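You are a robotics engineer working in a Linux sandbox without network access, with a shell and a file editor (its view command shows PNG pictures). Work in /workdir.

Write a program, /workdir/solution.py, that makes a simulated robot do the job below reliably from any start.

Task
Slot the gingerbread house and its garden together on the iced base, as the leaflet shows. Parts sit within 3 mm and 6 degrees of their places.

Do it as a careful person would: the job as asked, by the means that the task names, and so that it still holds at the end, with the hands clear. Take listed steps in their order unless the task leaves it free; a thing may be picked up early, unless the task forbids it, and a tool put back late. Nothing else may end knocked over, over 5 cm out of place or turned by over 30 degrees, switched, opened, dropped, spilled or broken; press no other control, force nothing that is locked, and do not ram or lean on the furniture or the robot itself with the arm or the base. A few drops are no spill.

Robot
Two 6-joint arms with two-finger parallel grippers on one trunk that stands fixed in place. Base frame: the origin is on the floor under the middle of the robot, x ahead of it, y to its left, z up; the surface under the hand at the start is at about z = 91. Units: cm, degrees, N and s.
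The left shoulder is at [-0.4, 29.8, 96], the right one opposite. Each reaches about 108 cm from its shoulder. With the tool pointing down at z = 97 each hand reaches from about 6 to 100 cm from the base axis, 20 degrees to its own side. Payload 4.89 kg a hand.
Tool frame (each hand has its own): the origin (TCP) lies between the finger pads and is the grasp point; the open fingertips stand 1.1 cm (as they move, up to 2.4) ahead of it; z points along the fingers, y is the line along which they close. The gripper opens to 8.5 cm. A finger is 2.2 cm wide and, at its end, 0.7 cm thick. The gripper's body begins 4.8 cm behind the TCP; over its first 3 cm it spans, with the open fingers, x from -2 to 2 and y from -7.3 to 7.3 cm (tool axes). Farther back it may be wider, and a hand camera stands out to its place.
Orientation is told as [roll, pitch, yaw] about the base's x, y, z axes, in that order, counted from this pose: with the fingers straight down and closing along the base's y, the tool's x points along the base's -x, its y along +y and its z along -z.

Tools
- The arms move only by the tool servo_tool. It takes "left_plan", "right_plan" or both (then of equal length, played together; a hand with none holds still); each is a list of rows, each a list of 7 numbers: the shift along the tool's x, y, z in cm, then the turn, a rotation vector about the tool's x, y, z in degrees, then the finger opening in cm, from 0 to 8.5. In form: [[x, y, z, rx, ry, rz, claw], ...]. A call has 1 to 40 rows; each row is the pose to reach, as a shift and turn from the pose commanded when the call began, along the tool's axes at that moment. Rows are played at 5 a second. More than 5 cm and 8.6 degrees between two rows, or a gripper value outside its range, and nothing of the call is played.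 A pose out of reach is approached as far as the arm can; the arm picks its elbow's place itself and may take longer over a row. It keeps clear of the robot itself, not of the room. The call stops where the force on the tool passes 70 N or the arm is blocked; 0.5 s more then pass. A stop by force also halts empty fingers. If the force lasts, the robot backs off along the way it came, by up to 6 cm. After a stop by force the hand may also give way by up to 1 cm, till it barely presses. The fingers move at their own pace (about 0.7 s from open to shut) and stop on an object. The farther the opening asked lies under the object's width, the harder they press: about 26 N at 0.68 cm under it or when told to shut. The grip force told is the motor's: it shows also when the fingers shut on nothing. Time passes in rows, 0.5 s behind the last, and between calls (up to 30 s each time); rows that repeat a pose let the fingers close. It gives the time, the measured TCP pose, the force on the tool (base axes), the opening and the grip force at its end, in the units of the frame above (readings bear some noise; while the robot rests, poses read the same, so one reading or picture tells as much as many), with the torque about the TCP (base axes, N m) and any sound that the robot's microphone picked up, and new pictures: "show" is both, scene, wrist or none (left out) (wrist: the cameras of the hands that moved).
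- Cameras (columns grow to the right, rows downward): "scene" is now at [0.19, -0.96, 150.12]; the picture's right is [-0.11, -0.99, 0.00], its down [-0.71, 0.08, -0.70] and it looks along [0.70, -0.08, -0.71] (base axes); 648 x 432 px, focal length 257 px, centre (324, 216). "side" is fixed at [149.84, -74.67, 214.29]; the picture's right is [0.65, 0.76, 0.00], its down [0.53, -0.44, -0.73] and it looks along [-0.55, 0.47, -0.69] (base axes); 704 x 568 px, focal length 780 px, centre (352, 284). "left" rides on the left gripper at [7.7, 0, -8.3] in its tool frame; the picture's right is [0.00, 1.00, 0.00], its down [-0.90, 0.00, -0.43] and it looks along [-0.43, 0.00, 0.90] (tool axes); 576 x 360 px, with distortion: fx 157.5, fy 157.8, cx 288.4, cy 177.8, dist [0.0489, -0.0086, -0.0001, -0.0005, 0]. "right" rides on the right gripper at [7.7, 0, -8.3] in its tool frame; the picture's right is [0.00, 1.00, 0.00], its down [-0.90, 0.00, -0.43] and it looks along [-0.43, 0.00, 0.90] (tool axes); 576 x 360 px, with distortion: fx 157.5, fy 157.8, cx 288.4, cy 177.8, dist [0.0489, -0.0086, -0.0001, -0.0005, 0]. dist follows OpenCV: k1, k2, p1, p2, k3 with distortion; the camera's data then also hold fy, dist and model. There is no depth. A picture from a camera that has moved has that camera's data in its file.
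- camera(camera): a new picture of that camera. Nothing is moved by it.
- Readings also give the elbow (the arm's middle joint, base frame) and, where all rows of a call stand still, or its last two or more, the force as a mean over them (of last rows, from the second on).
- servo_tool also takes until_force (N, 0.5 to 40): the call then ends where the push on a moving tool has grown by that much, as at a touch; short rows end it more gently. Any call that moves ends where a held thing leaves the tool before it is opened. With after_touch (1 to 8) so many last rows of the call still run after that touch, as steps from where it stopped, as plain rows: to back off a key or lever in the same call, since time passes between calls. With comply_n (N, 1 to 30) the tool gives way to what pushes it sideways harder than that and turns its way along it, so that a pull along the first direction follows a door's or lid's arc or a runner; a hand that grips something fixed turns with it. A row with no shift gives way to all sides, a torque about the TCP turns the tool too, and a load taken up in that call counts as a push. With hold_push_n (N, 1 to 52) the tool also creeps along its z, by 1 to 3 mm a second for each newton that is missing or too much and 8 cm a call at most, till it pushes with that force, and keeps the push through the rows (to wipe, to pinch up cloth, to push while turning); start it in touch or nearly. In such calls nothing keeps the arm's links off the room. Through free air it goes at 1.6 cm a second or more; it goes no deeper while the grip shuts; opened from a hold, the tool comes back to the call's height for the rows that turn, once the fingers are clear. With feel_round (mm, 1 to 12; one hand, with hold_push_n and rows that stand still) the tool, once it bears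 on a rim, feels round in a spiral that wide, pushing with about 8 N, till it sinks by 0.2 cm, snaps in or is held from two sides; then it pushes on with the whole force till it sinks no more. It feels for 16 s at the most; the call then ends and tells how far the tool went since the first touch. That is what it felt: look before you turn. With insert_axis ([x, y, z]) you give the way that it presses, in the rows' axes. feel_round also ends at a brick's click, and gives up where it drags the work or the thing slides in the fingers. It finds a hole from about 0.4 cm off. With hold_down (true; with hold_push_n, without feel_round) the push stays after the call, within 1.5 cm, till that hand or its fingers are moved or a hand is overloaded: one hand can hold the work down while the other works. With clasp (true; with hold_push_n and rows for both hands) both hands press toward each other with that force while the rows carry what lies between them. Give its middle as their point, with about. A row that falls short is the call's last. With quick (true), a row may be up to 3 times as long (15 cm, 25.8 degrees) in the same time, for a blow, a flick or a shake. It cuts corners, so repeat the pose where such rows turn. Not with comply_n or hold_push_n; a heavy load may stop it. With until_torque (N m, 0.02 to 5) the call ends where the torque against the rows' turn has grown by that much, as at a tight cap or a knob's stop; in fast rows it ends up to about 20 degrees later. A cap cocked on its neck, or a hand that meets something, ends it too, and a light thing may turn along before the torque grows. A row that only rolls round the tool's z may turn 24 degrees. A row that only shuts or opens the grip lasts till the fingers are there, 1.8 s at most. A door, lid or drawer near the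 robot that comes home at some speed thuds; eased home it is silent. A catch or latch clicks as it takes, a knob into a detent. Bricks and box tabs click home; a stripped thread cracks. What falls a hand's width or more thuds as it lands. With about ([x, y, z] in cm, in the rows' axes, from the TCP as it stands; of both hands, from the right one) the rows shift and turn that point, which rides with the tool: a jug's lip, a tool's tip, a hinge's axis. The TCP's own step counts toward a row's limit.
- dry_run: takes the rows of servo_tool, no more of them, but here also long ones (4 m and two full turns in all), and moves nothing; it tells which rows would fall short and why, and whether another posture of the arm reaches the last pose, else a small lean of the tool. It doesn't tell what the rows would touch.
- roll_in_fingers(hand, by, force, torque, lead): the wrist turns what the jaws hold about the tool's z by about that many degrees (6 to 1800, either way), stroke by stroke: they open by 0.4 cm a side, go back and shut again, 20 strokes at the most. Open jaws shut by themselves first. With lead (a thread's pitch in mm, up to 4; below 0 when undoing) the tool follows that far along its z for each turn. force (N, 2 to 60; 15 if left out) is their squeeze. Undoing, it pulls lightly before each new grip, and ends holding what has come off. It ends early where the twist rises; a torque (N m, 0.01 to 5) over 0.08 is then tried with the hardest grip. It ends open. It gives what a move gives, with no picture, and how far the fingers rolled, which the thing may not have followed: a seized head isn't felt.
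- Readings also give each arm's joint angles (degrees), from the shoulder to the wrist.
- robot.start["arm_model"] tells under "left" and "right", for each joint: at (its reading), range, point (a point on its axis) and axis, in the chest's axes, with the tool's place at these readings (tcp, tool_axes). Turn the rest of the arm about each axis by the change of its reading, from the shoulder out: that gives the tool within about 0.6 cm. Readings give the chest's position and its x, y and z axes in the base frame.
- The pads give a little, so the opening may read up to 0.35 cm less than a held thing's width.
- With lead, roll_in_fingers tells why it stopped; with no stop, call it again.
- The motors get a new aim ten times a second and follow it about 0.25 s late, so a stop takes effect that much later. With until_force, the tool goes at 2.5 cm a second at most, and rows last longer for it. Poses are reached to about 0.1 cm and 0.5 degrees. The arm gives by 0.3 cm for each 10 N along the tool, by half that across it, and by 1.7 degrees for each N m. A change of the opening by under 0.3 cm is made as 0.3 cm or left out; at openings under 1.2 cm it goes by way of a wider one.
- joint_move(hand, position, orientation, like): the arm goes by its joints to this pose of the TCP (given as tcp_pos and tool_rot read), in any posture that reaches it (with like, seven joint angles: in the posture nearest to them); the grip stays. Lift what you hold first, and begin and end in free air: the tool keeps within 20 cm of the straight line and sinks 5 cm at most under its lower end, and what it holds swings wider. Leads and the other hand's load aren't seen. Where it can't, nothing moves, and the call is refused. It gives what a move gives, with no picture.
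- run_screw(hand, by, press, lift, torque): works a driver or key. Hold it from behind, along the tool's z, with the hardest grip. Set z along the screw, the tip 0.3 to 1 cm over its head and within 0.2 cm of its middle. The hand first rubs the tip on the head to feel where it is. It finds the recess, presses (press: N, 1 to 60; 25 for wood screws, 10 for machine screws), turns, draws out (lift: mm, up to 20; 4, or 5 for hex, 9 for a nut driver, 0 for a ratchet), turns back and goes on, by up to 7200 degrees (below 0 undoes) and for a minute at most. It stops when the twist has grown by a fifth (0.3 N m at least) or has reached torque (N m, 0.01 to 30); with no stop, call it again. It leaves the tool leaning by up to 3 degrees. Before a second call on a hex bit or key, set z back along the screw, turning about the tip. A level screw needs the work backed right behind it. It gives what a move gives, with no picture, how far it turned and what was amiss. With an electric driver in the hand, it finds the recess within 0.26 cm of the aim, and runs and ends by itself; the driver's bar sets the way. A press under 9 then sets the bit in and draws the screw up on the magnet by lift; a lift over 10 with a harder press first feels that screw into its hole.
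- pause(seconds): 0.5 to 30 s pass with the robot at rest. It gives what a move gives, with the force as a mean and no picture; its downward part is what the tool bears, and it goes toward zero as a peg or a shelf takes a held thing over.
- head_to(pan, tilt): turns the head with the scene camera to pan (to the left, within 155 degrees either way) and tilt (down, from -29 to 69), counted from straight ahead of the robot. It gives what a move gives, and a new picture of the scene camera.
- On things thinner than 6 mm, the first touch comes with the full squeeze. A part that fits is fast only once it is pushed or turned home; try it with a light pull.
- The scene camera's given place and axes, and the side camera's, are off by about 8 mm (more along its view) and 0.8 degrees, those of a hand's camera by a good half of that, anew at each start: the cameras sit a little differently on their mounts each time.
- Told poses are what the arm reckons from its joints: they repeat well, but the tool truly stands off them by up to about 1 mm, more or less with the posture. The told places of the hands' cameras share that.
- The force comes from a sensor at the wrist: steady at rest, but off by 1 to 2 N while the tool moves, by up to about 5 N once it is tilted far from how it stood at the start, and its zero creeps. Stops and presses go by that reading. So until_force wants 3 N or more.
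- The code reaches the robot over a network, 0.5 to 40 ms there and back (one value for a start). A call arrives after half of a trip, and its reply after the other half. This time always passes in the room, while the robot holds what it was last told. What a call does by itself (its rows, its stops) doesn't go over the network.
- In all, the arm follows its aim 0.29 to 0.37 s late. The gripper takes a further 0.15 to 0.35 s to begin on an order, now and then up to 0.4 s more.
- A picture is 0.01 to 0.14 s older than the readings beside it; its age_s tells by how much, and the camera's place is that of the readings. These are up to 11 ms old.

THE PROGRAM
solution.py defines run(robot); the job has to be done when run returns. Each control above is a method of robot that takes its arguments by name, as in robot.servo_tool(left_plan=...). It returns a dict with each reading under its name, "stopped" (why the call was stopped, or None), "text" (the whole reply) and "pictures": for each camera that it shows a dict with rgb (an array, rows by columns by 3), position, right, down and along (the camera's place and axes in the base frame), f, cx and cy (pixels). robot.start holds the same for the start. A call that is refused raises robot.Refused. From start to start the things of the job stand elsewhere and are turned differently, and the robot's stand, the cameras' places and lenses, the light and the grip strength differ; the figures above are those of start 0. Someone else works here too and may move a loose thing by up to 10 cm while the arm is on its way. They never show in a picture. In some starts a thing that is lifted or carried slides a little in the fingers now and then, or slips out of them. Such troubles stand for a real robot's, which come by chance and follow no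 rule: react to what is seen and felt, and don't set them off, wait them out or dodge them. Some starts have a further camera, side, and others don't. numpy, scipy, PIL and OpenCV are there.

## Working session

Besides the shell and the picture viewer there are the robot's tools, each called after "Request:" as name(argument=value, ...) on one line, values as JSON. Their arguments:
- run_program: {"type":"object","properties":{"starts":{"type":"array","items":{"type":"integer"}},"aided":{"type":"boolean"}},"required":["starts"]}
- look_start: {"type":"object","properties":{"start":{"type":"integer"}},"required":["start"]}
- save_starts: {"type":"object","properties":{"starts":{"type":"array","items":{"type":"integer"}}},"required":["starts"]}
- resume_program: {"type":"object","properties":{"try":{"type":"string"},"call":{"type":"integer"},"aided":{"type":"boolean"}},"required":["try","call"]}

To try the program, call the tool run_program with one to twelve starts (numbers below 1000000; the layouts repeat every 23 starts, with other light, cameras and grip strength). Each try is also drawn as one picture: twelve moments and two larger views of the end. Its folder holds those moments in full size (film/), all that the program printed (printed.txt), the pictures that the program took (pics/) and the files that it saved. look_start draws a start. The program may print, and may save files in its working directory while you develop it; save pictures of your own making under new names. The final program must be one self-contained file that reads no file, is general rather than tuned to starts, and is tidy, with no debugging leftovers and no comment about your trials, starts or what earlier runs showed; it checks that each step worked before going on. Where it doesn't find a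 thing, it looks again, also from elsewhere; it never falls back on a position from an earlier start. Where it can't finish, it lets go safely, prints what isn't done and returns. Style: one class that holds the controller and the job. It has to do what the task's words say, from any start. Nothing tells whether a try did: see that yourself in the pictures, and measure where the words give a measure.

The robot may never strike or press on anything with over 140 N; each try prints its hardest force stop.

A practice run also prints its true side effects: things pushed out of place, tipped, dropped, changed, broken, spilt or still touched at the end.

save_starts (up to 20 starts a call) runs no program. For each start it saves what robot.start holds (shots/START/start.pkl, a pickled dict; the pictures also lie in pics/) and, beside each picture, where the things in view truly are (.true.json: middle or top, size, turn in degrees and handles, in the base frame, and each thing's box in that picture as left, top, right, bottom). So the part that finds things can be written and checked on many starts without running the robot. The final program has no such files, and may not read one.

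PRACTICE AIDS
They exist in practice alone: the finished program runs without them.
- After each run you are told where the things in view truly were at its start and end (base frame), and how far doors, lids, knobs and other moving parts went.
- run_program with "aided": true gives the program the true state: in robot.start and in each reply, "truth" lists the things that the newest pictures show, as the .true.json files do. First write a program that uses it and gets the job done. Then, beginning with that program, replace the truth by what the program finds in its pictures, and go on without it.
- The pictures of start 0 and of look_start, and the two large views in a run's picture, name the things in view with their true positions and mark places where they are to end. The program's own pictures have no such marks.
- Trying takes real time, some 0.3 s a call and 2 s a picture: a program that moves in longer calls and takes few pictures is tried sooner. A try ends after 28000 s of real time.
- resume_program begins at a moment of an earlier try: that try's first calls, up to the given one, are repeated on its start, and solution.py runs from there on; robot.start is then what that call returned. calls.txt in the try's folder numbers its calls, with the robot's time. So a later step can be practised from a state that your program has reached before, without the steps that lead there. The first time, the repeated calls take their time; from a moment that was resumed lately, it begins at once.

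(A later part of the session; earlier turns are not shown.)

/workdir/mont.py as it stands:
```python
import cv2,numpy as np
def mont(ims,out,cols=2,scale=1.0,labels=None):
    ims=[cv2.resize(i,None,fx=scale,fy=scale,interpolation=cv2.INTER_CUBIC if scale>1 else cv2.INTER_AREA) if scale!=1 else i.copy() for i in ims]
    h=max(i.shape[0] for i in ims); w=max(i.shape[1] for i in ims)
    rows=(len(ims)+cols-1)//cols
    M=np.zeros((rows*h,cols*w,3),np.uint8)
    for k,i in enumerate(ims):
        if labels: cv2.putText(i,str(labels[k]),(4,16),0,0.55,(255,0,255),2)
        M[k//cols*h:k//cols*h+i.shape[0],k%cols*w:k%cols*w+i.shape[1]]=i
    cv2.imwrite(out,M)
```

```bash
cd /workdir; sed -n 1,400p src/b2_job.py
```

```text
    # ------------------------------------------------------------ finding the things

    def survey(self):
        """Finds everything on the table and measures how the hands' cameras are mounted."""
        view = self.overview()
        self.put("board", SAME)
        for name, place in RACKED.items():
            self.put(name, pose(place), "board")
        self.scan("board", [view], (72, 34), (22, 28), [BOARD_TOP], np.arange(-115, -64, 1.5))
        self.scan("base", [view], (56, 5), (24, 32), [BASE_TOP], np.arange(0, 360, 3))
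        self.scan("leaflet", [self.overview(tilt=30)], (90, 34), (16, 30), [TABLE_TOP], [-90])
        if not (self.calibrate("left") and self.calibrate("right") and self.locate_board()):
            return False
        self.note_tint(self.overview())
        for name in LOOSE:
            self.locate(name)
        return True

    def calibrate(self, hand):
        """Measures the camera's place on the hand from views of the base all round."""
        camera = hand + " camera"
        spreads = {"base": spread(1, 3), camera: spread(0.5, 0.5)}
        told = self.local[camera]
        self.make_way_for(hand)
        for _ in range(3):
            self.local[camera] = told
            views = self.look(hand, self.middle_of("base"), [(0, 0, 27)], 0)
            if not self.recognise_base(views):
                self.scan("base", [self.overview()], TABLE_MIDDLE, TABLE_REACH, [BASE_TOP],
                          np.arange(0, 360, 3))
                continue
            for azimuth, roll in ((180, 90), (90, 140), (0, 20), (-90, -70), (0, -140)):
                elevation = 90 if roll == -140 else 63
                views += self.look(hand, self.middle_of("base"), [slanted(azimuth, elevation, 24)], roll)
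            self.fit(spreads, views, 12, ["base"])
            self.fit(spreads, views, 2, ["base", hand])
            if len(views) > 3 and min(self.match(["base"], [view]) for view in views) > 0.5:
                self.note_tint(views[0])
                return True
        return False

    def landmarks(self):
        """The base, and the parts that sit on it with little play."""
        return ["base", *filter(is_plate, self.riders("base"))]

    def recognise_base(self, views):
        """Measures the base in views of the spot where it was; tells whether they show it."""
        before = self.local["base"]
        for reach, loose in ((4, spread(0.2, 0.4)), (12, spread(1, 3)), (7, spread(2, 4))):
            self.local["base"] = before
            if reach == 7:
                self.scan("base", views, before[:2, 3], 13, [BASE_TOP], yaw_of(before) + np.arange(-44, 45, 2))
            self.fit({"base": loose}, views, reach, self.landmarks())
            if self.match(["base"], views) > 0.55 or self.match(self.landmarks(), views) > 0.55:
                return True
        self.local["base"] = before
        return False

    def locate_board(self):
        """Measures where the board stands by the parts in its racks."""
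        for turn in (0, 40, -40):
            before = self.pose_of("board")
            views = [view for rack in ((0, -2, 5), (55, -2, 4))
                     for view in self.look_round(carry(before, rack), (turn + 150, turn + 260), 27, 60)]
            self.scan("board", views, before[:2, 3], 12, [BOARD_TOP], yaw_of(before) + np.arange(-9, 9, 0.7))
            self.fit({"board": spread((1, 1, 0.02), (0.05, 0.05, 1))}, views, 7, self.riders("board"))
            if self.match(self.riders("board"), views) > 0.35:
                return True
        return False

    def search(self, name, thorough):
        """Looks for a part all over the table and notes the likeliest place."""
        views = [self.overview()]
        for y, x in product((38, 8, -10, -38), (45, 78)) if thorough else ():
            views += self.look_round((x, y, BOARD_TOP), [180], 32, 80)
        self.scan_for(name, views, TABLE_MIDDLE, TABLE_REACH, 10)
        self.unsure.add(name)

    def scan_for(self, name, views, around, extent, yaw_step):
        """Scans for a part that lies on the table, the board, a rack or the base."""
        if "lollipop" in name:
            return self.scan(name, views, around, extent, np.arange(92, 98, 0.5), [0])
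        heights, yaws = (91.5, 92, 92.5, 95), np.arange(0, 180, yaw_step)
        if not is_plate(name):
            return self.scan(name, views, around, extent, heights, yaws)
        lying = pose(turn=(90, 0, 0)) @ pose(-np.mean(bounds_of(SHAPES[kind_of(name)]), axis=0))
        return self.scan(name, views, around, extent, heights, 2 * yaws, lying)

    def measure_seated(self, name, views):
        """Measures a part that was left in its place. A plate may lean in its slot either way."""
        left_at = self.local[name]
        seat = min((PLACES[name] @ seat for _, seat in self.seats(name)),
                   key=lambda seat: norm(seat - left_at))
        leans = (0, -2, 2, -4, 4, -6, 6, -8, 8) if is_support(name) else (0,)
        choices = [seat @ pose((0, 0, -0.6), (lean, 0, 0)) @ pose((0, 0, 0.6)) for lean in leans]
        share = self.choose_pose(name, [left_at, *choices], views)
        if "lollipop" in name:
            self.fit({name: spread(0.4, 0.01)}, views, 7)
            ball, tip = self.local[name][:3, 3], carry(seat, (0, 0, -STICK))
            self.local[name] = pose(ball) @ turn_onto(UP, ball - tip)
        elif is_plate(name):
            self.fit({name: IN_SLOT}, views, 2)
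            if share < 0.5 and self.match([name], views) < 0.6:
                self.fit({name: spread(0.3, 3)}, views, 4)
        else:
            self.fit({name: spread(0.3, 3)}, views, 4)

    def measure_loose(self, name, views):
        """Measures a part that lies about; tells whether the views show its colour anywhere."""
        before = self.local[name]
        scanned = not is_plate(name) and self.scan_for(name, views, self.middle_of(name), 13, 3) > 0.25
        if not scanned:
            self.local[name] = before
        if "lollipop" in name:
            if scanned:
                self.fit({name: spread(0.7, 0.01)}, views, 7)
                self.find_stick(name, views, 180)
            return scanned
        if scanned:
            self.fit({name: spread(0.7, 6)}, views, 7)
        if "candy" in name and scanned and self.match([name], views) > 0.5:
            return True
        found = self.tumble(name, views, spread((6, 6, 3), 120)) > 0.3
        if "candy" in name:
            along, _, _, middle = self.local[name][:3].T
            self.local[name] = from_axes(middle, np.cross(along, np.cross(UP, along)), np.cross(UP, along))
        return found and self.match([name], views) > 0.4

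    def recognise(self, name, views):
        """Measures a part in views of the spot where it was; tells whether they show it."""
        if self.parent[name] == "base":
            if not self.recognise_base(views):
                return False
            self.measure_seated(name, views)
        elif self.parent[name] == "board":
            self.fit({name: spread((0.1, 0.05, 0.05), 0.3)}, views, 2)
        elif not self.measure_loose(name, views):
            return False
        return self.match([name], views) > 0.35

    def locate(self, name):
        """Measures a part from close by, and searches the table if it isn't where it was.

        While it isn't known how a part lies or stands, the hands keep well above it.
        """
        for attempt in range(7):
            if name not in self.local:
                self.search(name, thorough=attempt > 0)
            middle, first = self.middle_of(name), yaw_of(self.pose_of(name)) - 90 + 50 * attempt
            from_afar = name in self.unsure
            distance, elevation = (30, 62) if from_afar else (20, 50)
            views = self.look_round(middle, first + np.array([0, 120, 240]), distance, elevation)
            if self.recognise(name, views):
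                self.unsure.discard(name)
                if not from_afar and norm(self.middle_of(name) - middle) < 4:
                    return True
            elif self.parent[name] == "board" and attempt < 2:
                self.locate_board()
            elif from_afar and attempt % 2:
                self.forget(name)
            elif attempt > 0 or self.parent[name] is None:
                self.lose(name, middle)
        return False

    def is_placed(self, name):
        """Whether a part sits home in its place.

        A lollipop leans as its hole lets it, and so does a plate as long as the parts that are to
        hold it upright are still to come.
        """
        now, place = inv(self.pose_of("base")) @ self.pose_of(name), PLACES[name]
        point, limit = carry(inv(self.pose_of(name)), self.middle_of(name)), 6
        if "lollipop" in name:
            point, limit = (0, 0, -STICK), 9
        elif any(name in SUPPORTS[part] and self.parent.get(part) != "base" for part in SUPPORTS):
            point, limit = (0, 0, 0), 10
        if "lollipop" in name or "candy" in name:
            axis = 2 if "lollipop" in name else 0
            turn = min(angle(now[:3, axis], sign * place[:3, axis]) for sign in (1, -1))
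        else:
            turn = min(norm(numbers_of(inv(now) @ place @ twin)[3:]) for twin in (SAME, HALF_TURN))
        slides = "roof" in name or "candy" in name
        return norm(carry(now, point) - carry(place, point)) < (0.27 if slides else 0.33) and turn < limit

    # ------------------------------------------------------------ choosing a hold

    def holds(self, name):
        """Ways to hold a part: a cost, and the tool's pose in the part's frame."""
        how = HANDLING[kind_of(name)]
        if "lollipop" in name or "roof" in name:
            frame = SAME if "roof" in name else inv(self.pose_of(name)) @ pose(self.pose_of(name)[:3, 3])
            spots = [(0, frame @ pose((0, 0, how.pinch), (0, 0, turn))) for turn in range(0, 360, 12)]
            leans = range(-60, 61, 15)
        else:
            rolls = (0, 20, -20) if "candy" in name else (0,)
            asides = (0, 0.6, -0.6, 1.2, -1.2) if "fence" in name or "wall" in name else (0,)
            spots = [(abs(aside) + abs(roll) / 10 + 4 * rise,
                      pose(turn=(roll, 0, 0)) @ pose((aside, 0, how.pinch + rise), (0, 0, turn)))
                     for roll, aside, rise, turn in product(rolls, asides, (0, 0.15), (0, 180))]
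            leans = range(-40, 41, 10)
        for (cost, spot), lean in product(spots, leans):
            sine = np.sin(np.radians(lean))
            hold = (spot @ pose(turn=(0, lean, 0)) @ FINGERS_DOWN
                    @ pose((0.6 * sine, 0, 0.95 - 0.35 * abs(sine) - finger_tip(how.width))))
            stick = carry(inv(hold), -UP * np.linspace(1.2, STICK, 16)[:, None])
            if "lollipop" not in name or distance_to(gripper(2.3), stick, np.full(16, 0.27), 1) > 0.05:
                yield cost + abs(lean) / 15, hold

    def seats(self, name):
        """The poses that a part may take in its place, which all look alike, each with a cost."""
        if "lollipop" in name:
            return [(0, pose(turn=(0, 0, turn))) for turn in range(0, 360, 15)]
        rolls = (0, 20, -20) if "candy" in name else (0,)
        return [(turn / 400, pose(turn=(0, 0, turn)) @ pose(turn=(roll, 0, 0)))
                for turn, roll in product((0, 180), rolls)]

    @staticmethod
    def makeshift_holds(name):
        """Ways to hold a part that serve only to take it anew: a cost, the hold, its width and opening."""
        for (rank, (tips, pointing, closing, width, opening)), x, y, flip, lean in product(
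                enumerate(MAKESHIFTS[kind_of(name)]), (1, -1), (1, -1), (1, -1), (0, 15, -15)):
            mirror = np.array([x, y, 1])
            at_tips = from_axes(mirror * tips, mirror * pointing, flip * mirror * closing)
            hold = at_tips @ pose((0, 0, -0.015 * abs(lean)), (0, lean, 0)) @ pose((0, 0, -finger_tip(width)))
            yield 20 + rank + abs(lean) / 10, (hold, width, opening, True)

    def aim_for(self, name):
        """A part's place; a little uphill of it for one that has time to creep along the ridge."""
        uphill = np.clip(2.4 * self.pose_of("base")[2, 1], -0.17, 0.17) * (kind_of(name) in ON_RIDGE)
        return pose(uphill * (0.35 if self.finishing else 1) * Y) @ PLACES[name]

    def drift(self, name):
        """How far a part that is in its place has crept along the ridge or tipped, if that matters.

        A lollipop that doesn't stand upright rolls into a corner of its hole. Only on a sloping base
        does it come to rest against a side.
        """
        x, y, z = (inv(self.pose_of("base")) @ self.pose_of(name) - self.aim_for(name))[:3, 3]
        if "lollipop" in name:
            limit = 0.46 if angle(self.pose_of("base")[:3, 2], UP) > 2 or self.eased.count(name) > 5 else 0.2
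            return np.hypot(x, y) if abs(z) < 0.25 and limit < np.hypot(x, y) < 0.8 else 0
        return y if kind_of(name) in ON_RIDGE and np.hypot(x, z) < 0.25 and 0.19 < abs(y) < 1.5 else 0

    def over_place(self, name, seat, height, aside=(0, 0)):
        """The pose of a part that is so high over its place."""
        return self.pose_of("base") @ self.aim_for(name) @ pose((*aside, height)) @ seat

    @staticmethod
    def pick_poses(place, hold):
        """The tool's poses for a part at this place: on it, drawn back from it, and lifting it."""
        grasp = place @ hold
        return [grasp, grasp @ pose((0, 0, -APPROACH)), pose(LIFT * UP) @ grasp]

    def place_poses(self, name, hold, seat):
        tool = self.over_place(name, seat, 0) @ hold
        return [tool, tool @ pose((0, 0, -APPROACH)),
                self.over_place(name, seat, HANDLING[kind_of(name)].entry + HOVER) @ hold]

    @staticmethod
    def effort(hand, tools):
        """A cost for working at these tool poses; endless where one is out of reach."""
        cost = angle(tools[0][:3, 2], -UP) ** 2 / 1500 + norm(tools[0][:3, 3] - shoulder_of(hand)) / 30
        worst = 0
        for tool in tools:
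            if np.isfinite(worst):
                worst = max(worst, strain(joints_for(hand, tool)))
        return cost + worst

    def has_room(self, grasp, name, tools, margin=0.1):
        """Whether the open hand is clear of everything but the part at these poses and between."""
        between = [tools[0] @ step(share * numbers_of(inv(tools[0]) @ tool))
                   for tool in tools[1:] for share in (0.3, 0.6, 1)]
        for tool in [tools[0], *between]:
            joints = joints_for(grasp.hand, tool)
            if joints is None or self.clearance(grasp.hand, joints, grasp.opening, margin, [name]) < margin:
                return False
        return True

    def seats_for(self, hand, name, hold):
        """The seats that the hand reaches with this hold, each with its cost, the best first."""
        camera = (hold @ self.local[hand + " camera"])[:3, 3]
        choices = []
        for cost, seat in self.seats(name):
            behind_roof = ramp(carry(seat, camera)[1], 2, 5) if "lollipop" in name else 0
            cost += self.effort(hand, self.place_poses(name, hold, seat)) + 2 * behind_roof
            if np.isfinite(cost):
                choices.append((cost, seat))
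        return cheapest_first(choices)

    def grasps(self, name, hands, tried):
        """The grasps with which the part can be taken, each with its cost, the best first."""
        how, choices = HANDLING[kind_of(name)], []
        holds = [(cost, (hold, how.width, how.opening, False)) for cost, hold in self.holds(name)]
        if self.parent[name] is None and ("lollipop" not in name or len(tried) > 1):
            holds += self.makeshift_holds(name)
        for hand, (cost, hold) in product(hands, holds):
            grasp = Grasp(hand, *hold)
            tools = self.pick_poses(self.pose_of(name), grasp.hold)
            cost += self.effort(hand, tools) + 1.5 * tried.count(hand)
            if np.isfinite(cost) and self.has_room(grasp, name, tools[:1]):
                choices.append((cost, grasp))
        return cheapest_first(choices)

    def choose(self, name, hands, tried=()):
        """Grasps to take the part with: first those that also bring it to its place."""
        grasps = self.grasps(name, hands, tried)
        direct = [(cost + more, grasp, seat) for cost, grasp in grasps if not grasp.makeshift
                  for more, seat in self.seats_for(grasp.hand, name, grasp.hold)]
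        direct = (grasp for _, grasp, seat in cheapest_first(direct)
                  if self.has_room(grasp, name, self.place_poses(name, grasp.hold, seat)))
        others = [grasp for _, grasp in grasps if self.parent[name] not in ("board", "base")]
        for grasp in chain(islice(direct, 40), others):
            tools = self.pick_poses(self.pose_of(name), grasp.hold)
            if self.has_room(grasp, name, tools[:2] if self.parent[name] in SIDES else tools):
                yield grasp

    def strokes(self, name):
        """Ways to draw a part out of a tight spot, each with the count of grasps that it opens up."""
        was = self.pose_of(name)
        points = carry(was, np.vstack([p.points for p in self.pieces_of(name)])) + 0.3 * UP
        things = [thing for thing in self.local if thing != name and self.pieces_of(thing)]

        def room(shift):
            return min(distance_to(self.pieces_of(thing), carry(inv(self.pose_of(thing)), points + shift),
                                   np.zeros(len(points)), 0.1) for thing in things)

        found = []
        for stroke in (slanted(azimuth, 0, STROKE) for azimuth in range(0, 360, 30)):
            if min(room(share * stroke) for share in (0.2, 0.4, 0.7, 1)) > room(0) - 0.1:
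                count = 0
                for self.local[name] in (pose(0.5 * stroke) @ was, pose(1.3 * stroke) @ was):
                    count += len(self.grasps(name, SIDES, ()))
                found.append((count, stroke))
        self.put(name, was)
        return [(count, stroke) for count, stroke in found if count]

    def drags(self, name):
        """Ways to drag a part by a finger tip on its top, the best first: hand, tool pose and stroke."""
        top = carry(self.pose_of(name), self.pieces_of(name)[0].centre)
        top[2] = self.top_at([top])[0]
        choices = []
        for (count, stroke), hand, turn, lean in product(self.strokes(name), SIDES, range(0, 360, 45),
                                                         (0, 15, -15, 30, -30)):
            tool = (from_axes(top - stroke / 4, -UP, np.cross(UP, stroke)) @ pose(turn=(0, 0, turn))
                    @ pose(turn=(lean, 0, 0)) @ pose((0, -0.7 * np.sign(lean), -finger_tip(0))))
            tools = [tool, pose(stroke) @ tool, pose(LIFT * UP) @ tool, pose(stroke + LIFT * UP) @ tool]
            cost = self.effort(hand, tools) + abs(lean) / 15 + turn % 180 / 45 - np.log(count)
            if np.isfinite(cost):
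                choices.append((cost, hand, tools))
        return ((hand, tools) for _, hand, tools in cheapest_first(choices)
                if self.has_room(Grasp(hand, SAME, 0, 0, True), name, tools))

    def bare_spots(self, hand, radius):
        """The middles of level patches of the table or the board with nothing on them."""
        disc = np.array([slanted(turn, 0, r) for turn in range(0, 360, 20) for r in (radius / 2, radius)])
        for x, y in product(range(TABLE_FRONT + radius, 78, 3), range(-45, 60, 3)):
            floor = self.top_at(disc + (x, y, 0), *self.riders(hand))
            if np.ptp(floor) < 0.1 and floor[0] < BOARD_TOP + 0.3:
                yield np.array([x, y, floor[0]])

    def handy_places(self, grasp, name):
        """Poses on bare spots where the hand can lay its part, the handiest first."""
        tilt = 80 if "lollipop" in name else 90 if grasp.makeshift else 0
        corners = carry(self.local[name], np.vstack([p.corners for p in self.pieces_of(name)]))
        attitudes = []
        for lean in range(-60, 61):
            tool = pose(turn=(0, lean, 0)) @ FINGERS_DOWN
            tool = pose(-carry(tool, corners)[:, 2].min() * UP) @ tool
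            touches = carry(tool, gripper_points(grasp.opening)[:, :3])[:, 2].min() < 0.1
            miss = abs(angle((tool @ self.local[name])[:3, 2], UP) - tilt)
            attitudes.append((miss + abs(lean) / 50 + 90 * touches, tool))
        attitude, choices = cheapest_first(attitudes)[0][1], []
        for spot, yaw in product(self.bare_spots(grasp.hand, 10 if "roof" in name else 8), range(0, 360, 30)):
            tool = pose(spot, (0, 0, yaw)) @ attitude
            place = tool @ self.local[name]
            cost = (self.effort(grasp.hand, [tool]) + norm(spot - self.middle_of("base")) / 15
                    + angle(place[:3, 2], shoulder_of(grasp.hand) - spot) / 60)
            if np.isfinite(cost):
                choices.append((cost, place))
        return [place for _, place in cheapest_first(choices)[:60]]

    # ------------------------------------------------------------ picking and placing

    def grip(self, grasp):
        """Closes the fingers on a part, no harder than it takes; tells whether they hold it."""
        for squeeze in SQUEEZES:
            self.set_fingers(grasp.hand, grasp.opening)
            self.set_fingers(grasp.hand, max(grasp.width - squeeze, 0))
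            if self.grips[grasp.hand] > LIGHT_GRIP:
                break
        return self.is_holding(grasp)

    def is_holding(self, grasp):
        return (self.grips[grasp.hand] > 1
                and abs(self.gaps[grasp.hand] - grasp.width) < 0.27 + 0.04 * grasp.width)

    def carry_to(self, grasp, goal):
        return self.is_holding(grasp) and self.travel(grasp.hand, goal)
```

```bash
cd /workdir; sed -n 400,805p src/b2_job.py; cat dev.py
```

```text
    def draw_back(self, grasp):
        self.set_fingers(grasp.hand, grasp.opening)
        self.shift(grasp.hand, -APPROACH * self.tools[grasp.hand][:3, 2])

    def let_go(self, grasp, name, parent=None):
        """Opens the fingers and draws them back. A part that has slipped out lies somewhere below."""
        if self.is_holding(grasp):
            self.put(name, self.pose_of(name), parent)
        else:
            self.lose(name, self.middle_of(name))
        self.draw_back(grasp)

    def reach_for(self, name, grasps):
        """Makes a hand stand ready for the first of the grasps that it gets to, and gives that."""
        for grasp in islice(grasps, 20):
            self.set_fingers(grasp.hand, grasp.opening)
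            if self.travel(grasp.hand, self.pick_poses(self.pose_of(name), grasp.hold)[1]):
                return grasp
        return None

    def take(self, grasp, name):
        """Grips the part with the hand that stands ready at it; tells whether it holds it."""
        hand = grasp.hand
        view, before = self.snap(hand), self.local[name]
        self.fit({name: spread(0.05, 0.2)}, [view], 2)
        if self.match([name], [view]) < 0.25:
            self.local[name] = before
            return False
        ready = self.tools[hand]
        if not self.glide(hand, self.pose_of(name) @ grasp.hold, 0.15, TOUCH):
            self.glide(hand, ready)
            return False
        if not self.grip(grasp):
            self.draw_back(grasp)
            return False
        self.put(name, self.tools[hand] @ inv(grasp.hold), hand)
        return True

    def hold_out(self, grasp, name):
        """Holds a part where the other hand can take it in the usual way; tells whether it does."""
        giver, taker = grasp.hand, other(grasp.hand)
        fingers = gripper_points(self.openings[taker])
        holds = [(cost + abs(angle((self.local[name] @ hold)[:3, 2], UP) - 100) / 10, self.local[name] @ hold)
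                 for cost, hold in self.holds(name)]
        holds = [hold for _, hold in cheapest_first(holds) if
                 distance_to(gripper(grasp.opening), carry(hold, fingers[:, :3]), fingers[:, 3], 1) > 0.4]
        choices = []
        for spot, yaw, share, hold in product(MEETING_POINTS, range(0, 360, 30), (0.35, 0.5, 0.65), holds[:4]):
            giving = pose(spot, (0, 0, yaw)) @ turn_onto(UP * (1 - share) + hold[:3, 2] * share + 0.01 * X, -UP)
            taking = self.pick_poses(giving, hold)[:2]
            cost = self.effort(giver, self.pick_poses(giving, SAME)[:2]) + self.effort(taker, taking)
            if np.isfinite(cost):
                choices.append((cost + spot[2] / 4, giving, taking))
        for _, giving, taking in cheapest_first(choices):
            posture = joints_for(giver, giving)
            if (all(self.clearance(taker, joints_for(taker, tool), self.openings[taker], 1, [name],
                                   other_joints=posture) > 0.3 for tool in taking)
                    and self.clearance(giver, posture, grasp.opening, 4, load=self.load_of(giver)) > 3
                    and self.carry_to(grasp, giving)):
                return True
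        return False

    def hand_over(self, grasp, name):
        """Has the other hand take a held part in the usual way; gives the grasp that then has it."""
        taker = other(grasp.hand)
        self.make_way_for(grasp.hand)
        self.set_fingers(taker, HANDLING[kind_of(name)].opening)
        for turn in (0, 40, 80) if self.hold_out(grasp, name) else ():
            views = [view for azimuth in (0, 120, 240) for view in self.look(
                taker, self.middle_of(name), [slanted(azimuth + turn, 45, 22)], clear_to=6)]
            if not self.is_holding(grasp):
                break
            self.tumble(name, views + [self.snap(grasp.hand)], spread(0.7, 25))
            taken = self.reach_for(name, self.choose(name, [taker]))
            if taken and self.take(taken, name):
                self.draw_back(grasp)
                return taken
        return grasp

    def drag(self, name):
        """Draws a loose part a little way with a finger tip; gives the hand that did, if one did."""
        for hand, (start, end, above, _) in islice(self.drags(name), 20):
            self.set_fingers(hand, 0)
            if self.travel(hand, above):
                if self.glide(hand, pose(0.6 * UP) @ start, 0.15, TOUCH):
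                    self.shift(hand, -UP, 0.05, TOUCH)
                    self.shift(hand, (end - start)[:3, 3], 0.1, 2 * TOUCH)
                self.shift(hand, LIFT * UP)
                return hand
        return None

    def ease_home(self, grasp, name):
        """Stands a gripped lollipop upright, or moves a part along the ridge, without lifting it.

        On a sloping base the stick's end is set against the low side of its hole, which then props it.
        """
        now, place = self.pose_of(name), self.over_place(name, SAME, 0)
        if "lollipop" in name:
            downhill = place[:3, :2] @ np.clip(-60 * place[2, :2], -1, 1)
            upright = from_axes(place[:3, 3], place[:3, 2] - 0.05 * downhill, now[:3, 1])
            self.glide(grasp.hand, upright @ inv(self.local[name]), 0.07)
        else:
            self.shift(grasp.hand, -self.drift(name) * self.pose_of("base")[:3, 1], 0.05)
        self.let_go(grasp, name, "base")
        self.eased.append(name)

    def show(self, grasp, spot):
        """Holds a part over a spot, in view of the other hand; gives tool poses that turn it round."""
        hand, watcher = grasp.hand, other(grasp.hand)
        postures = [np.r_[joints_for(hand, spot)[:5], roll] for roll in range(-150, 151, 60)]
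        tools = [arm_at(hand, joints)[0] for joints in postures]
        sight = (spot[:3, 3] - UP, [slanted(turn, 35, 19) for turn in range(0, 360, 90)], None, 3, postures)
        if (all(self.clearance(hand, joints, grasp.opening, 2) >= 2 for joints in postures)
                and list(islice(self.viewpoints(watcher, *sight), 1))
                and self.carry_to(grasp, tools[0]) and self.look(watcher, *sight)):
            return tools
        return []

    def measure_stick(self, grasp, name):
        """Turns a held lollipop round over a bare spot, where the other hand makes out its stick."""
        hand, watcher = grasp.hand, other(grasp.hand)
        self.set_fingers(watcher, 2)
        spots = [pose(spot + 8 * UP, (0, 0, 90 * SIDES[hand])) @ FINGERS_DOWN
                 for spot in self.bare_spots(hand, 7)]
        choices = [(self.effort(hand, [spot]) + norm(spot[:3, 3] - shoulder_of(watcher)) / 20
                    + norm(spot[:3, 3] - self.tools[hand][:3, 3]) / 60, spot) for spot in spots]
        tried, tools = [], []
        for cost, spot in cheapest_first(choices):
            if (not tools and np.isfinite(cost) and self.is_holding(grasp)
                    and all(norm(spot - earlier) > 5 for earlier in tried)):
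                tried.append(spot)
                tools = self.show(grasp, spot)
        views = [self.snap(watcher) for tool in tools if self.carry_to(grasp, tool)] + [self.snap(hand)]
        mount, before = self.local[watcher + " camera"], self.local[name]
        self.fit({name: spread(0.3, 0.01), watcher + " camera": spread(0.1, 0.1)}, views, 7, [name])
        found = self.find_stick(name, views, 30) > 1
        self.local[watcher + " camera"] = mount
        if not found:
            self.local[name] = before
        return found

    def measure_held(self, grasp, name, views, reach):
        """Measures the held part and its place in the same views; tells whether they show both.

        A plate's own camera sees it edge on. So that view tells how it lies across its slot, and
        the other hand's views tell how it has slid between the pads.
        """
        if not self.recognise_base(views):
            return False
        if "lollipop" in name:
            unmoved = self.match([name], views) > 0.35
            if not unmoved:
                self.fit({name: spread(0.3, 0.01)}, views, 12)
            return unmoved
        for support in SUPPORTS.get(name, ()):
            self.measure_seated(support, views)
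        watcher, seen = other(grasp.hand) + " camera", [name, *self.landmarks()]
        mount, before = self.local[watcher], self.local[name]
        loose = spread((0.3, 0.05, 0.3), 4)
        if is_plate(name):
            slid = numbers_of(before @ grasp.hold) * (1, 0, 1, 0, 1, 0)
            self.local[name] = step(slid) @ inv(grasp.hold)
            loose = spread((0.3, 0.001, 0.3), (0.01, 3, 0.01))
        if len(views) > 1 or not is_plate(name):
            spreads = {name: loose, "base": spread(0.1, 0.2), watcher: spread(0.08, 0.15),
                       **dict.fromkeys(SUPPORTS.get(name, ()), IN_SLOT / 2)}
            self.fit(spreads, views, reach, seen)
            if self.match([name], views) < 0.45:
                self.local.update({name: before, watcher: mount})
                self.tumble(name, views, loose * spread(3.5, 10))
                self.fit(spreads, views, 4, seen)
        found = self.match([name], views) > 0.35
        self.local[watcher] = mount
        if not found:
            self.local[name] = before
        elif is_plate(name):
            self.fit({name: spread((0.001, 0.02, 0.001), (0.2, 0.01, 0.2)), "base": spread(0.04, 0.1)},
                     views[-1:], 2, seen)
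        return found

    def watch(self, grasp, name, goal, veer):
        """Has the other hand look at the held part; gives the hands that see it, if any do."""
        hand, watcher = grasp.hand, other(grasp.hand)
        foot = carry(self.pose_of(name), (0, 0, HANDLING[kind_of(name)].foot))
        facing = yaw_of(self.over_place(name, SAME, 0)) + veer
        self.set_fingers(watcher, 2)
        for azimuths, elevation in (((55, 125), 30), ((30, 150), 45)):
            views = [view for azimuth in azimuths if "lollipop" not in name for view in self.look(
                watcher, foot, [slanted(facing + azimuth + turn, elevation, 21) for turn in (0, 180)],
                postures=[joints_for(hand, goal)])]
            if self.measure_held(grasp, name, views + [self.snap(hand)], 12):
                return [watcher, hand] if views else [hand]
        return []

    def way_in(self, name, seat, aside):
        """The poses that a part passes on its way in, from just over its place on.

        Where the plates under it lean, it catches one after the other and draws them upright.
        """
        top, catch = HANDLING[kind_of(name)].entry + 0.5, CATCH.get(kind_of(name))
        leans = [(0, 0)] * (catch is None)
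        for support in SUPPORTS.get(name, ()):
            _, normal, _, origin = (inv(PLACES[name]) @ self.local[support])[:3].T
            crossing = (inv(PLACES[name]) @ PLACES[support])[0, 3]
            leans.append((normal @ (origin - catch * UP) / normal[0] - crossing, crossing))
        leans.sort(key=lambda lean: -abs(lean[0]))
        (first, crossing), (last, _) = leans[0], leans[-1]
        if abs(first - last) > 0.15:
            dip = 4.5 * np.sign(crossing)
            stages = [(first, top, dip), (first, catch - 0.15, dip), (last, catch - 0.15, dip),
                      (last, catch - 0.6, 0), (0, catch - 0.7, 0)]
        elif abs(first) > 0.08:
            stages = [((first + last) / 2, top, 0), ((first + last) / 2, catch - 0.6, 0),
                      (0, catch - 0.7, 0)]
        else:
            stages = [(0, top, 0)]
        return [self.over_place(name, pose(turn=(0, dip, 0)) @ seat, height, aside + (along, 0))
                for along, height, dip in stages]

    def align(self, hand, name, wanted):
        """Brings the held part's lowest end to where it is wanted, as near as whole steps allow."""
        foot = (0, 0, HANDLING[kind_of(name)].foot)
        weights = np.array([1 if "lollipop" in name else 0.4, 1, 0.08])
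        nudges = np.array(list(product(range(-2, 3), repeat=3))) * STEPS[:3]
        for _ in range(6):
            aim = inv(self.tools[hand]) @ wanted
            turn = numbers_of(aim @ inv(self.local[name]))[3:]
            if norm(turn) < 0.6 and norm((carry(inv(aim) @ self.local[name], foot) - foot) * weights) < 0.02:
                return
            options = []
            for extra in product((0, 1, -1), (0, 1, -1), (0,)):
                whole = (np.round(turn / STEPS[3:]) + extra) * STEPS[3:]
                need = carry(aim, foot) - carry(pose(turn=whole) @ self.local[name], foot)
                shifts = np.round(need / STEPS[:3]) * STEPS[:3] + nudges
                misses = norm((need - shifts) @ aim[:3, :3] * weights, axis=1) + 0.01 * norm(shifts, axis=1)
                options.append((np.hypot(misses.min(), 0.025 * norm(whole - turn)) + 0.006 * whole.any(),
                                np.r_[shifts[misses.argmin()], whole]))
            move = min(options, key=lambda option: option[0])[1]
            if norm(move) < 0.01:
                return
            self.glide(hand, self.tools[hand] @ step(move))

    def lower(self, grasp, name, place, way):
        """Lowers the held part till it bears on something; gives how high it is over the place.

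        It ends without a push, which would flick the part over as the fingers open.
        """
        hand, hanging = grasp.hand, self.forces[grasp.hand]
        heights = [np.inf, (self.pose_of(name)[:3, 3] - place[:3, 3]) @ way]
        while heights[-1] > 0.1 and heights[-2] - heights[-1] > 0.1 and self.is_holding(grasp):
            self.shift(hand, -(heights[-1] + 0.15) * way, 0.07, TOUCH)
            heights.append((self.pose_of(name)[:3, 3] - place[:3, 3]) @ way)
        for _ in range(2):
            if (self.forces[hand] - hanging) @ way > 1.5:
                self.shift(hand, 0.1 * way)
        return heights[-1]

    def try_seat(self, grasp, name, seat, aside, cameras):
        """Measures the held part and lowers it once; gives how high it stopped, or None."""
        hand, top = grasp.hand, HANDLING[kind_of(name)].entry + 0.5

        def has_room():
            return self.has_room(grasp, name, self.place_poses(name, inv(self.local[name]), seat), -0.1)

        if not has_room():
            return None
        self.glide(hand, self.over_place(name, seat, top, aside) @ inv(self.local[name]), touch=2 * TOUCH)
        views = [self.snap(camera) for camera in cameras]
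        if not (self.measure_held(grasp, name, views, 4) and has_room()):
            return None
        start, *stages = self.way_in(name, seat, aside)
        self.align(hand, name, start)
        for stage in stages:
            if not self.glide(hand, stage @ inv(self.local[name]), 0.07, TOUCH):
                break
        place = self.over_place(name, SAME, 0)
        height = self.lower(grasp, name, place, place[:3, 2])
        if height < SEATED:
            views = [self.snap(camera) for camera in cameras]
            if min(self.match([thing], views) for thing in (name, "base")) < 0.35:
                self.measure_held(grasp, name, views, 12)
                height = (inv(self.over_place(name, SAME, 0)) @ self.pose_of(name))[2, 3]
        if not self.is_holding(grasp):
            return None
        if height >= SEATED:
            self.shift(hand, (top - height) * place[:3, 2], 0.15)
        return height

    def free_seats(self, grasp, name):
        """The seats that the hand can bring its part to, each with the tool's poses for it."""
        hold = inv(self.local[name])
        for _, seat in self.seats_for(grasp.hand, name, hold):
            tools = self.place_poses(name, hold, seat)
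            if self.has_room(grasp, name, tools):
                yield seat, tools

    def place(self, grasp, name):
        """Brings the held part into its place, and lets go only if it went in."""
        for asides, veer in zip(tries(name), (0, 15, -15)):
            self.make_way_for(grasp.hand)
            if "lollipop" in name and any(self.free_seats(grasp, name)):
                self.measure_stick(grasp, name)
                self.make_way_for(grasp.hand)
            for seat, tools in self.free_seats(grasp, name):
                if self.carry_to(grasp, tools[2]):
                    break
            else:
                return
            cameras = self.watch(grasp, name, tools[0], veer)
            for aside in asides if cameras else ():
                height = self.try_seat(grasp, name, seat, aside, cameras)
                if height is None:
                    break
                if height < SEATED:
                    self.let_go(grasp, name, "base")
                    return

    def set_down(self, grasp, name, origin):
        """Puts the held part aside: in its rack, on a handy spot, where it was, or straight below."""
        hand, places = grasp.hand, []
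        if self.is_holding(grasp):
            self.make_way_for(hand)
            if name in RACKED and not grasp.makeshift:
                slots = [self.pose_of("board") @ pose(RACKED[name]) @ twin for twin in (SAME, HALF_TURN)]
                places = [(slot, "board") for slot in sorted(slots, key=lambda slot: norm(slot - origin))]
            places += [(place, None) for place in (*self.handy_places(grasp, name), origin)]
        for place, parent in places:
            tools = self.pick_poses(place, inv(self.local[name]))
            if self.has_room(grasp, name, tools) and self.carry_to(grasp, tools[2]):
                break
        else:
            place, parent = pose((TABLE_TOP - self.middle_of(name)[2]) * UP) @ self.pose_of(name), None
        height = self.lower(grasp, name, place, UP)
        for aside in np.vstack(TRIES[:, 1:]) * (0.15, 0.07):
            if parent and height > 0.5 and self.is_holding(grasp):
                self.shift(hand, (LIFT - height) * UP, 0.15)
                self.align(hand, name, pose(LIFT * UP) @ place @ pose((*aside, 0)))
                height = self.lower(grasp, name, place, UP)
        self.let_go(grasp, name, parent if height < 0.5 else None)

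    def move(self, grasp, name):
        """Lifts a gripped part and brings it to its place, or else sets it down again."""
        origin = self.pose_of(name)
        try:
            self.shift(grasp.hand, LIFT * UP, 0.15)
            if grasp.makeshift and "lollipop" not in name:
                grasp = self.hand_over(grasp, name)
            if not grasp.makeshift:
                self.place(grasp, name)
        finally:
            if self.parent[name] in SIDES:
                self.set_down(grasp, name, origin)

    def assemble(self, name):
        """Brings one part to its place; tells whether it was then seen there."""
        tried = []
        for attempt in range(ATTEMPTS + 1):
            if not self.locate(name):
                return False
            if self.is_placed(name):
                self.put(name, self.pose_of(name), "base")
                if not self.drift(name) or attempt > ATTEMPTS / 2:
                    return True
            covered = self.finishing and kind_of(name) not in UNCOVERED
            if attempt == ATTEMPTS or covered and not self.drift(name):
                return False
            self.park()
            grasp = self.reach_for(name, self.choose(name, SIDES, tried))
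            if grasp:
                if self.take(grasp, name):
                    (self.ease_home if covered or self.drift(name) else self.move)(grasp, name)
                tried.append(grasp.hand)
            elif self.parent[name] is None:
                tried.append(self.drag(name))

    def inspect(self):
        """Looks at the finished work, sets right what it can, and gives the parts that are off."""
        self.finishing = True
        for _ in range(6):
            facing = yaw_of(self.pose_of("base"))
            views = self.look_round(self.middle_of("base") + 5 * UP, facing + np.arange(20, 360, 72), 27, 45)
            doubtful = [name for name in PLACES if name not in self.local or not (
                self.recognise(name, views) and self.is_placed(name) and not self.drift(name))]
            doubtful.sort(key=lambda name: kind_of(name) in ON_RIDGE)  # other work shakes these along
            off = [name for name in doubtful if not self.assemble(name)]
            if off == doubtful:
                break
        return off

    def build(self):
        """Follows the leaflet step by step, and ends with the hands empty and clear."""
        left = list(PLACES)
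        try:
            if self.survey():
                while left and self.assemble(left[0]):
                    left.pop(0)
                left = left or self.inspect()
        except Exception as error:
            print(f"The work broke off: {error!r}")
            left = left or ["the last look"]
            for hand in SIDES:
                if self.grips[hand] > 1:
                    self.set_fingers(hand, min(self.gaps[hand] + 1.2, FULL_GAP))
        self.park()
        print("Not done: " + ", ".join(left) if left else "The house and its garden are complete.")
import sys,glob,pickle,importlib,time
import numpy as np, cv2
from types import SimpleNamespace
sys.path.insert(0,'/workdir')
src=''.join(open(f'/workdir/src/{f}.py').read() for f in ('a_model','b_job','b2_job'))
exec(compile(src,'core','exec'),globals())
from util import truth,start,load
from mont import mont
np.set_printoptions(suppress=True,precision=2,linewidth=170)
def survey(path):
    d=pickle.load(open(glob.glob(f'/workdir/runs/{path}')[0]+'/survey.pkl','rb'))
    b=GingerbreadBuilder(SimpleNamespace(start=d['start'])); b.local=d['local']; b.parent=d['parent']
    for _,v in d['views']: v.image=v.lens['rgb'].astype(np.float32)
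    return b,d['views']
def overlay(b,v,names,reach=2,s=2,gain=1.0,crop=None,wire=False):
    im=cv2.resize(np.clip(v.image[:,:,::-1]*gain,0,255).astype(np.uint8),None,fx=s,fy=s,interpolation=cv2.INTER_CUBIC)
    allp=[]
    for n in names:
        tc=inv(b.pose_of(v.camera,v))@b.pose_of(n,v)
        if wire:
            for p in b.pieces_of(n,v):
                X=carry(tc,p.points); X=X[X[:,2]>0.5]
                for q in project(v.lens,X): cv2.circle(im,tuple(((q+.5)*s-.5).round().astype(int).tolist()),0,(0,255,255),-1); allp.append(q)
            continue
        e=b.edges(n,v,reach)
        if not e: continue
        P=project(v.lens,carry(tc,e.points)); err=b.edge_errors(e)
        for p,q,r in zip(P,e.pixels,err):
            a=tuple(((p+.5)*s-.5).round().astype(int).tolist()); c=tuple(((q+.5)*s-.5).round().astype(int).tolist())
            cv2.line(im,a,c,(255,0,255),1); cv2.circle(im,a,0 if s<3 else 1,(0,255,0) if abs(r)<.8 else (0,0,255),-1); allp.append(p)
    if crop and allp:
        c=((np.min(allp,0)+np.max(allp,0))/2*s).astype(int); h=crop*s//2
        im=cv2.copyMakeBorder(im,h,h,h,h,0)[c[1]:c[1]+2*h,c[0]:c[0]+2*h]
    return im
def showmaps(v):
    m=colour_maps(v.image); im=np.zeros_like(v.image)
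    for k,c in dict(ginger=(0,100,200),green=(0,255,0),pink=(255,0,255),red=(0,0,255),yellow=(0,255,255),hole=(255,100,0),white=(50,50,50)).items(): im+=m[k][...,None]*np.array(c,np.float32)
    return im.clip(0,255).astype(np.uint8)
_cache={}
def snap(run,i,when='after'):
    if run not in _cache: _cache[run]=pickle.load(open(glob.glob(f'/workdir/runs/{run}')[0]+'/snaps.pkl','rb'))
    d=_cache[run]; s=d['snaps'][i]
    b=GingerbreadBuilder(SimpleNamespace(start=d['start'])); b.local,b.parent=map(dict,s[when]); b.tints=s['tints']; b.grips=dict(s.get('grips',{'left':5,'right':5}))
    for v in s['views']: v.image=v.lens['rgb'].astype(np.float32)
    if s['views']: b.tools=dict(s['views'][-1].tools); b.gaps=dict(s['views'][-1].gaps); b.joints={h:joints_for(h,b.tools[h]) for h in SIDES}
    return b,s['views'],s
def around(b,v,names,centre,crop=130,s=4,gain=1.2,reach=2,wire=False):
    im=overlay(b,v,names,reach,s,gain,None,wire)
    c=((project(v.lens,carry(inv(b.pose_of(v.camera,v)),centre))+.5)*s).astype(int); h=crop*s//2
    c=np.clip(c,0,im.shape[1::-1])
    return cv2.copyMakeBorder(im,h,h,h,h,0)[c[1]:c[1]+2*h,c[0]:c[0]+2*h]
def mid(b,n,v): return carry(b.pose_of(n,v)@inv(b.pose_of(n)),b.middle_of(n))
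class Fake:
    """kinematic stand-in for planning tests"""
    class Refused(Exception): pass
    def __init__(s,start): s.start=start; s.calls=0
def fake(run,part):
    d=glob.glob(f'/workdir/runs/{run}')[0]
    calls,local,parent,tints,openings=pickle.load(open(d+'/states.pkl','rb'))[part]
    b=GingerbreadBuilder(Fake(start(int(d.split('start')[-1])))); b.local,b.parent,b.tints=dict(local),dict(parent),tints
    for h in SIDES: b.joints[h]=np.array(AT_REST,float); b.tools[h]=arm_at(h,AT_REST)[0]; b.gaps[h]=b.openings[h]=2
    def play(hand,rows,**o):
        T=b.tools[hand]@step(rows[-1]); j=joints_for(hand,T); b.robot.calls+=1
        if j is None: return {'stopped':'reach'}
        b.tools[hand]=T; b.joints[hand]=j; b.gaps[hand]=b.openings[hand]; b.grips[hand]=0
        for n in b.riders(hand): b.gaps[hand]=max(b.gaps[hand],b.width.get(hand,0)); b.grips[hand]=5
        return {'stopped':None}
    b.play=play; b.width={}; b.snap=lambda h:None; b.tumble=b.fit=lambda *a,**k:None; b.match=lambda *a:1
    def grip(g): b.width[g.hand]=b.gaps[g.hand]=g.width; b.openings[g.hand]=g.width-.2; b.grips[g.hand]=5; return True
    b.grip=grip
    return b
def rest(b):
    for h in SIDES: b.joints[h]=np.array(AT_REST,float); b.tools[h]=arm_at(h,AT_REST)[0]; b.gaps[h]=b.openings[h]=2
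```

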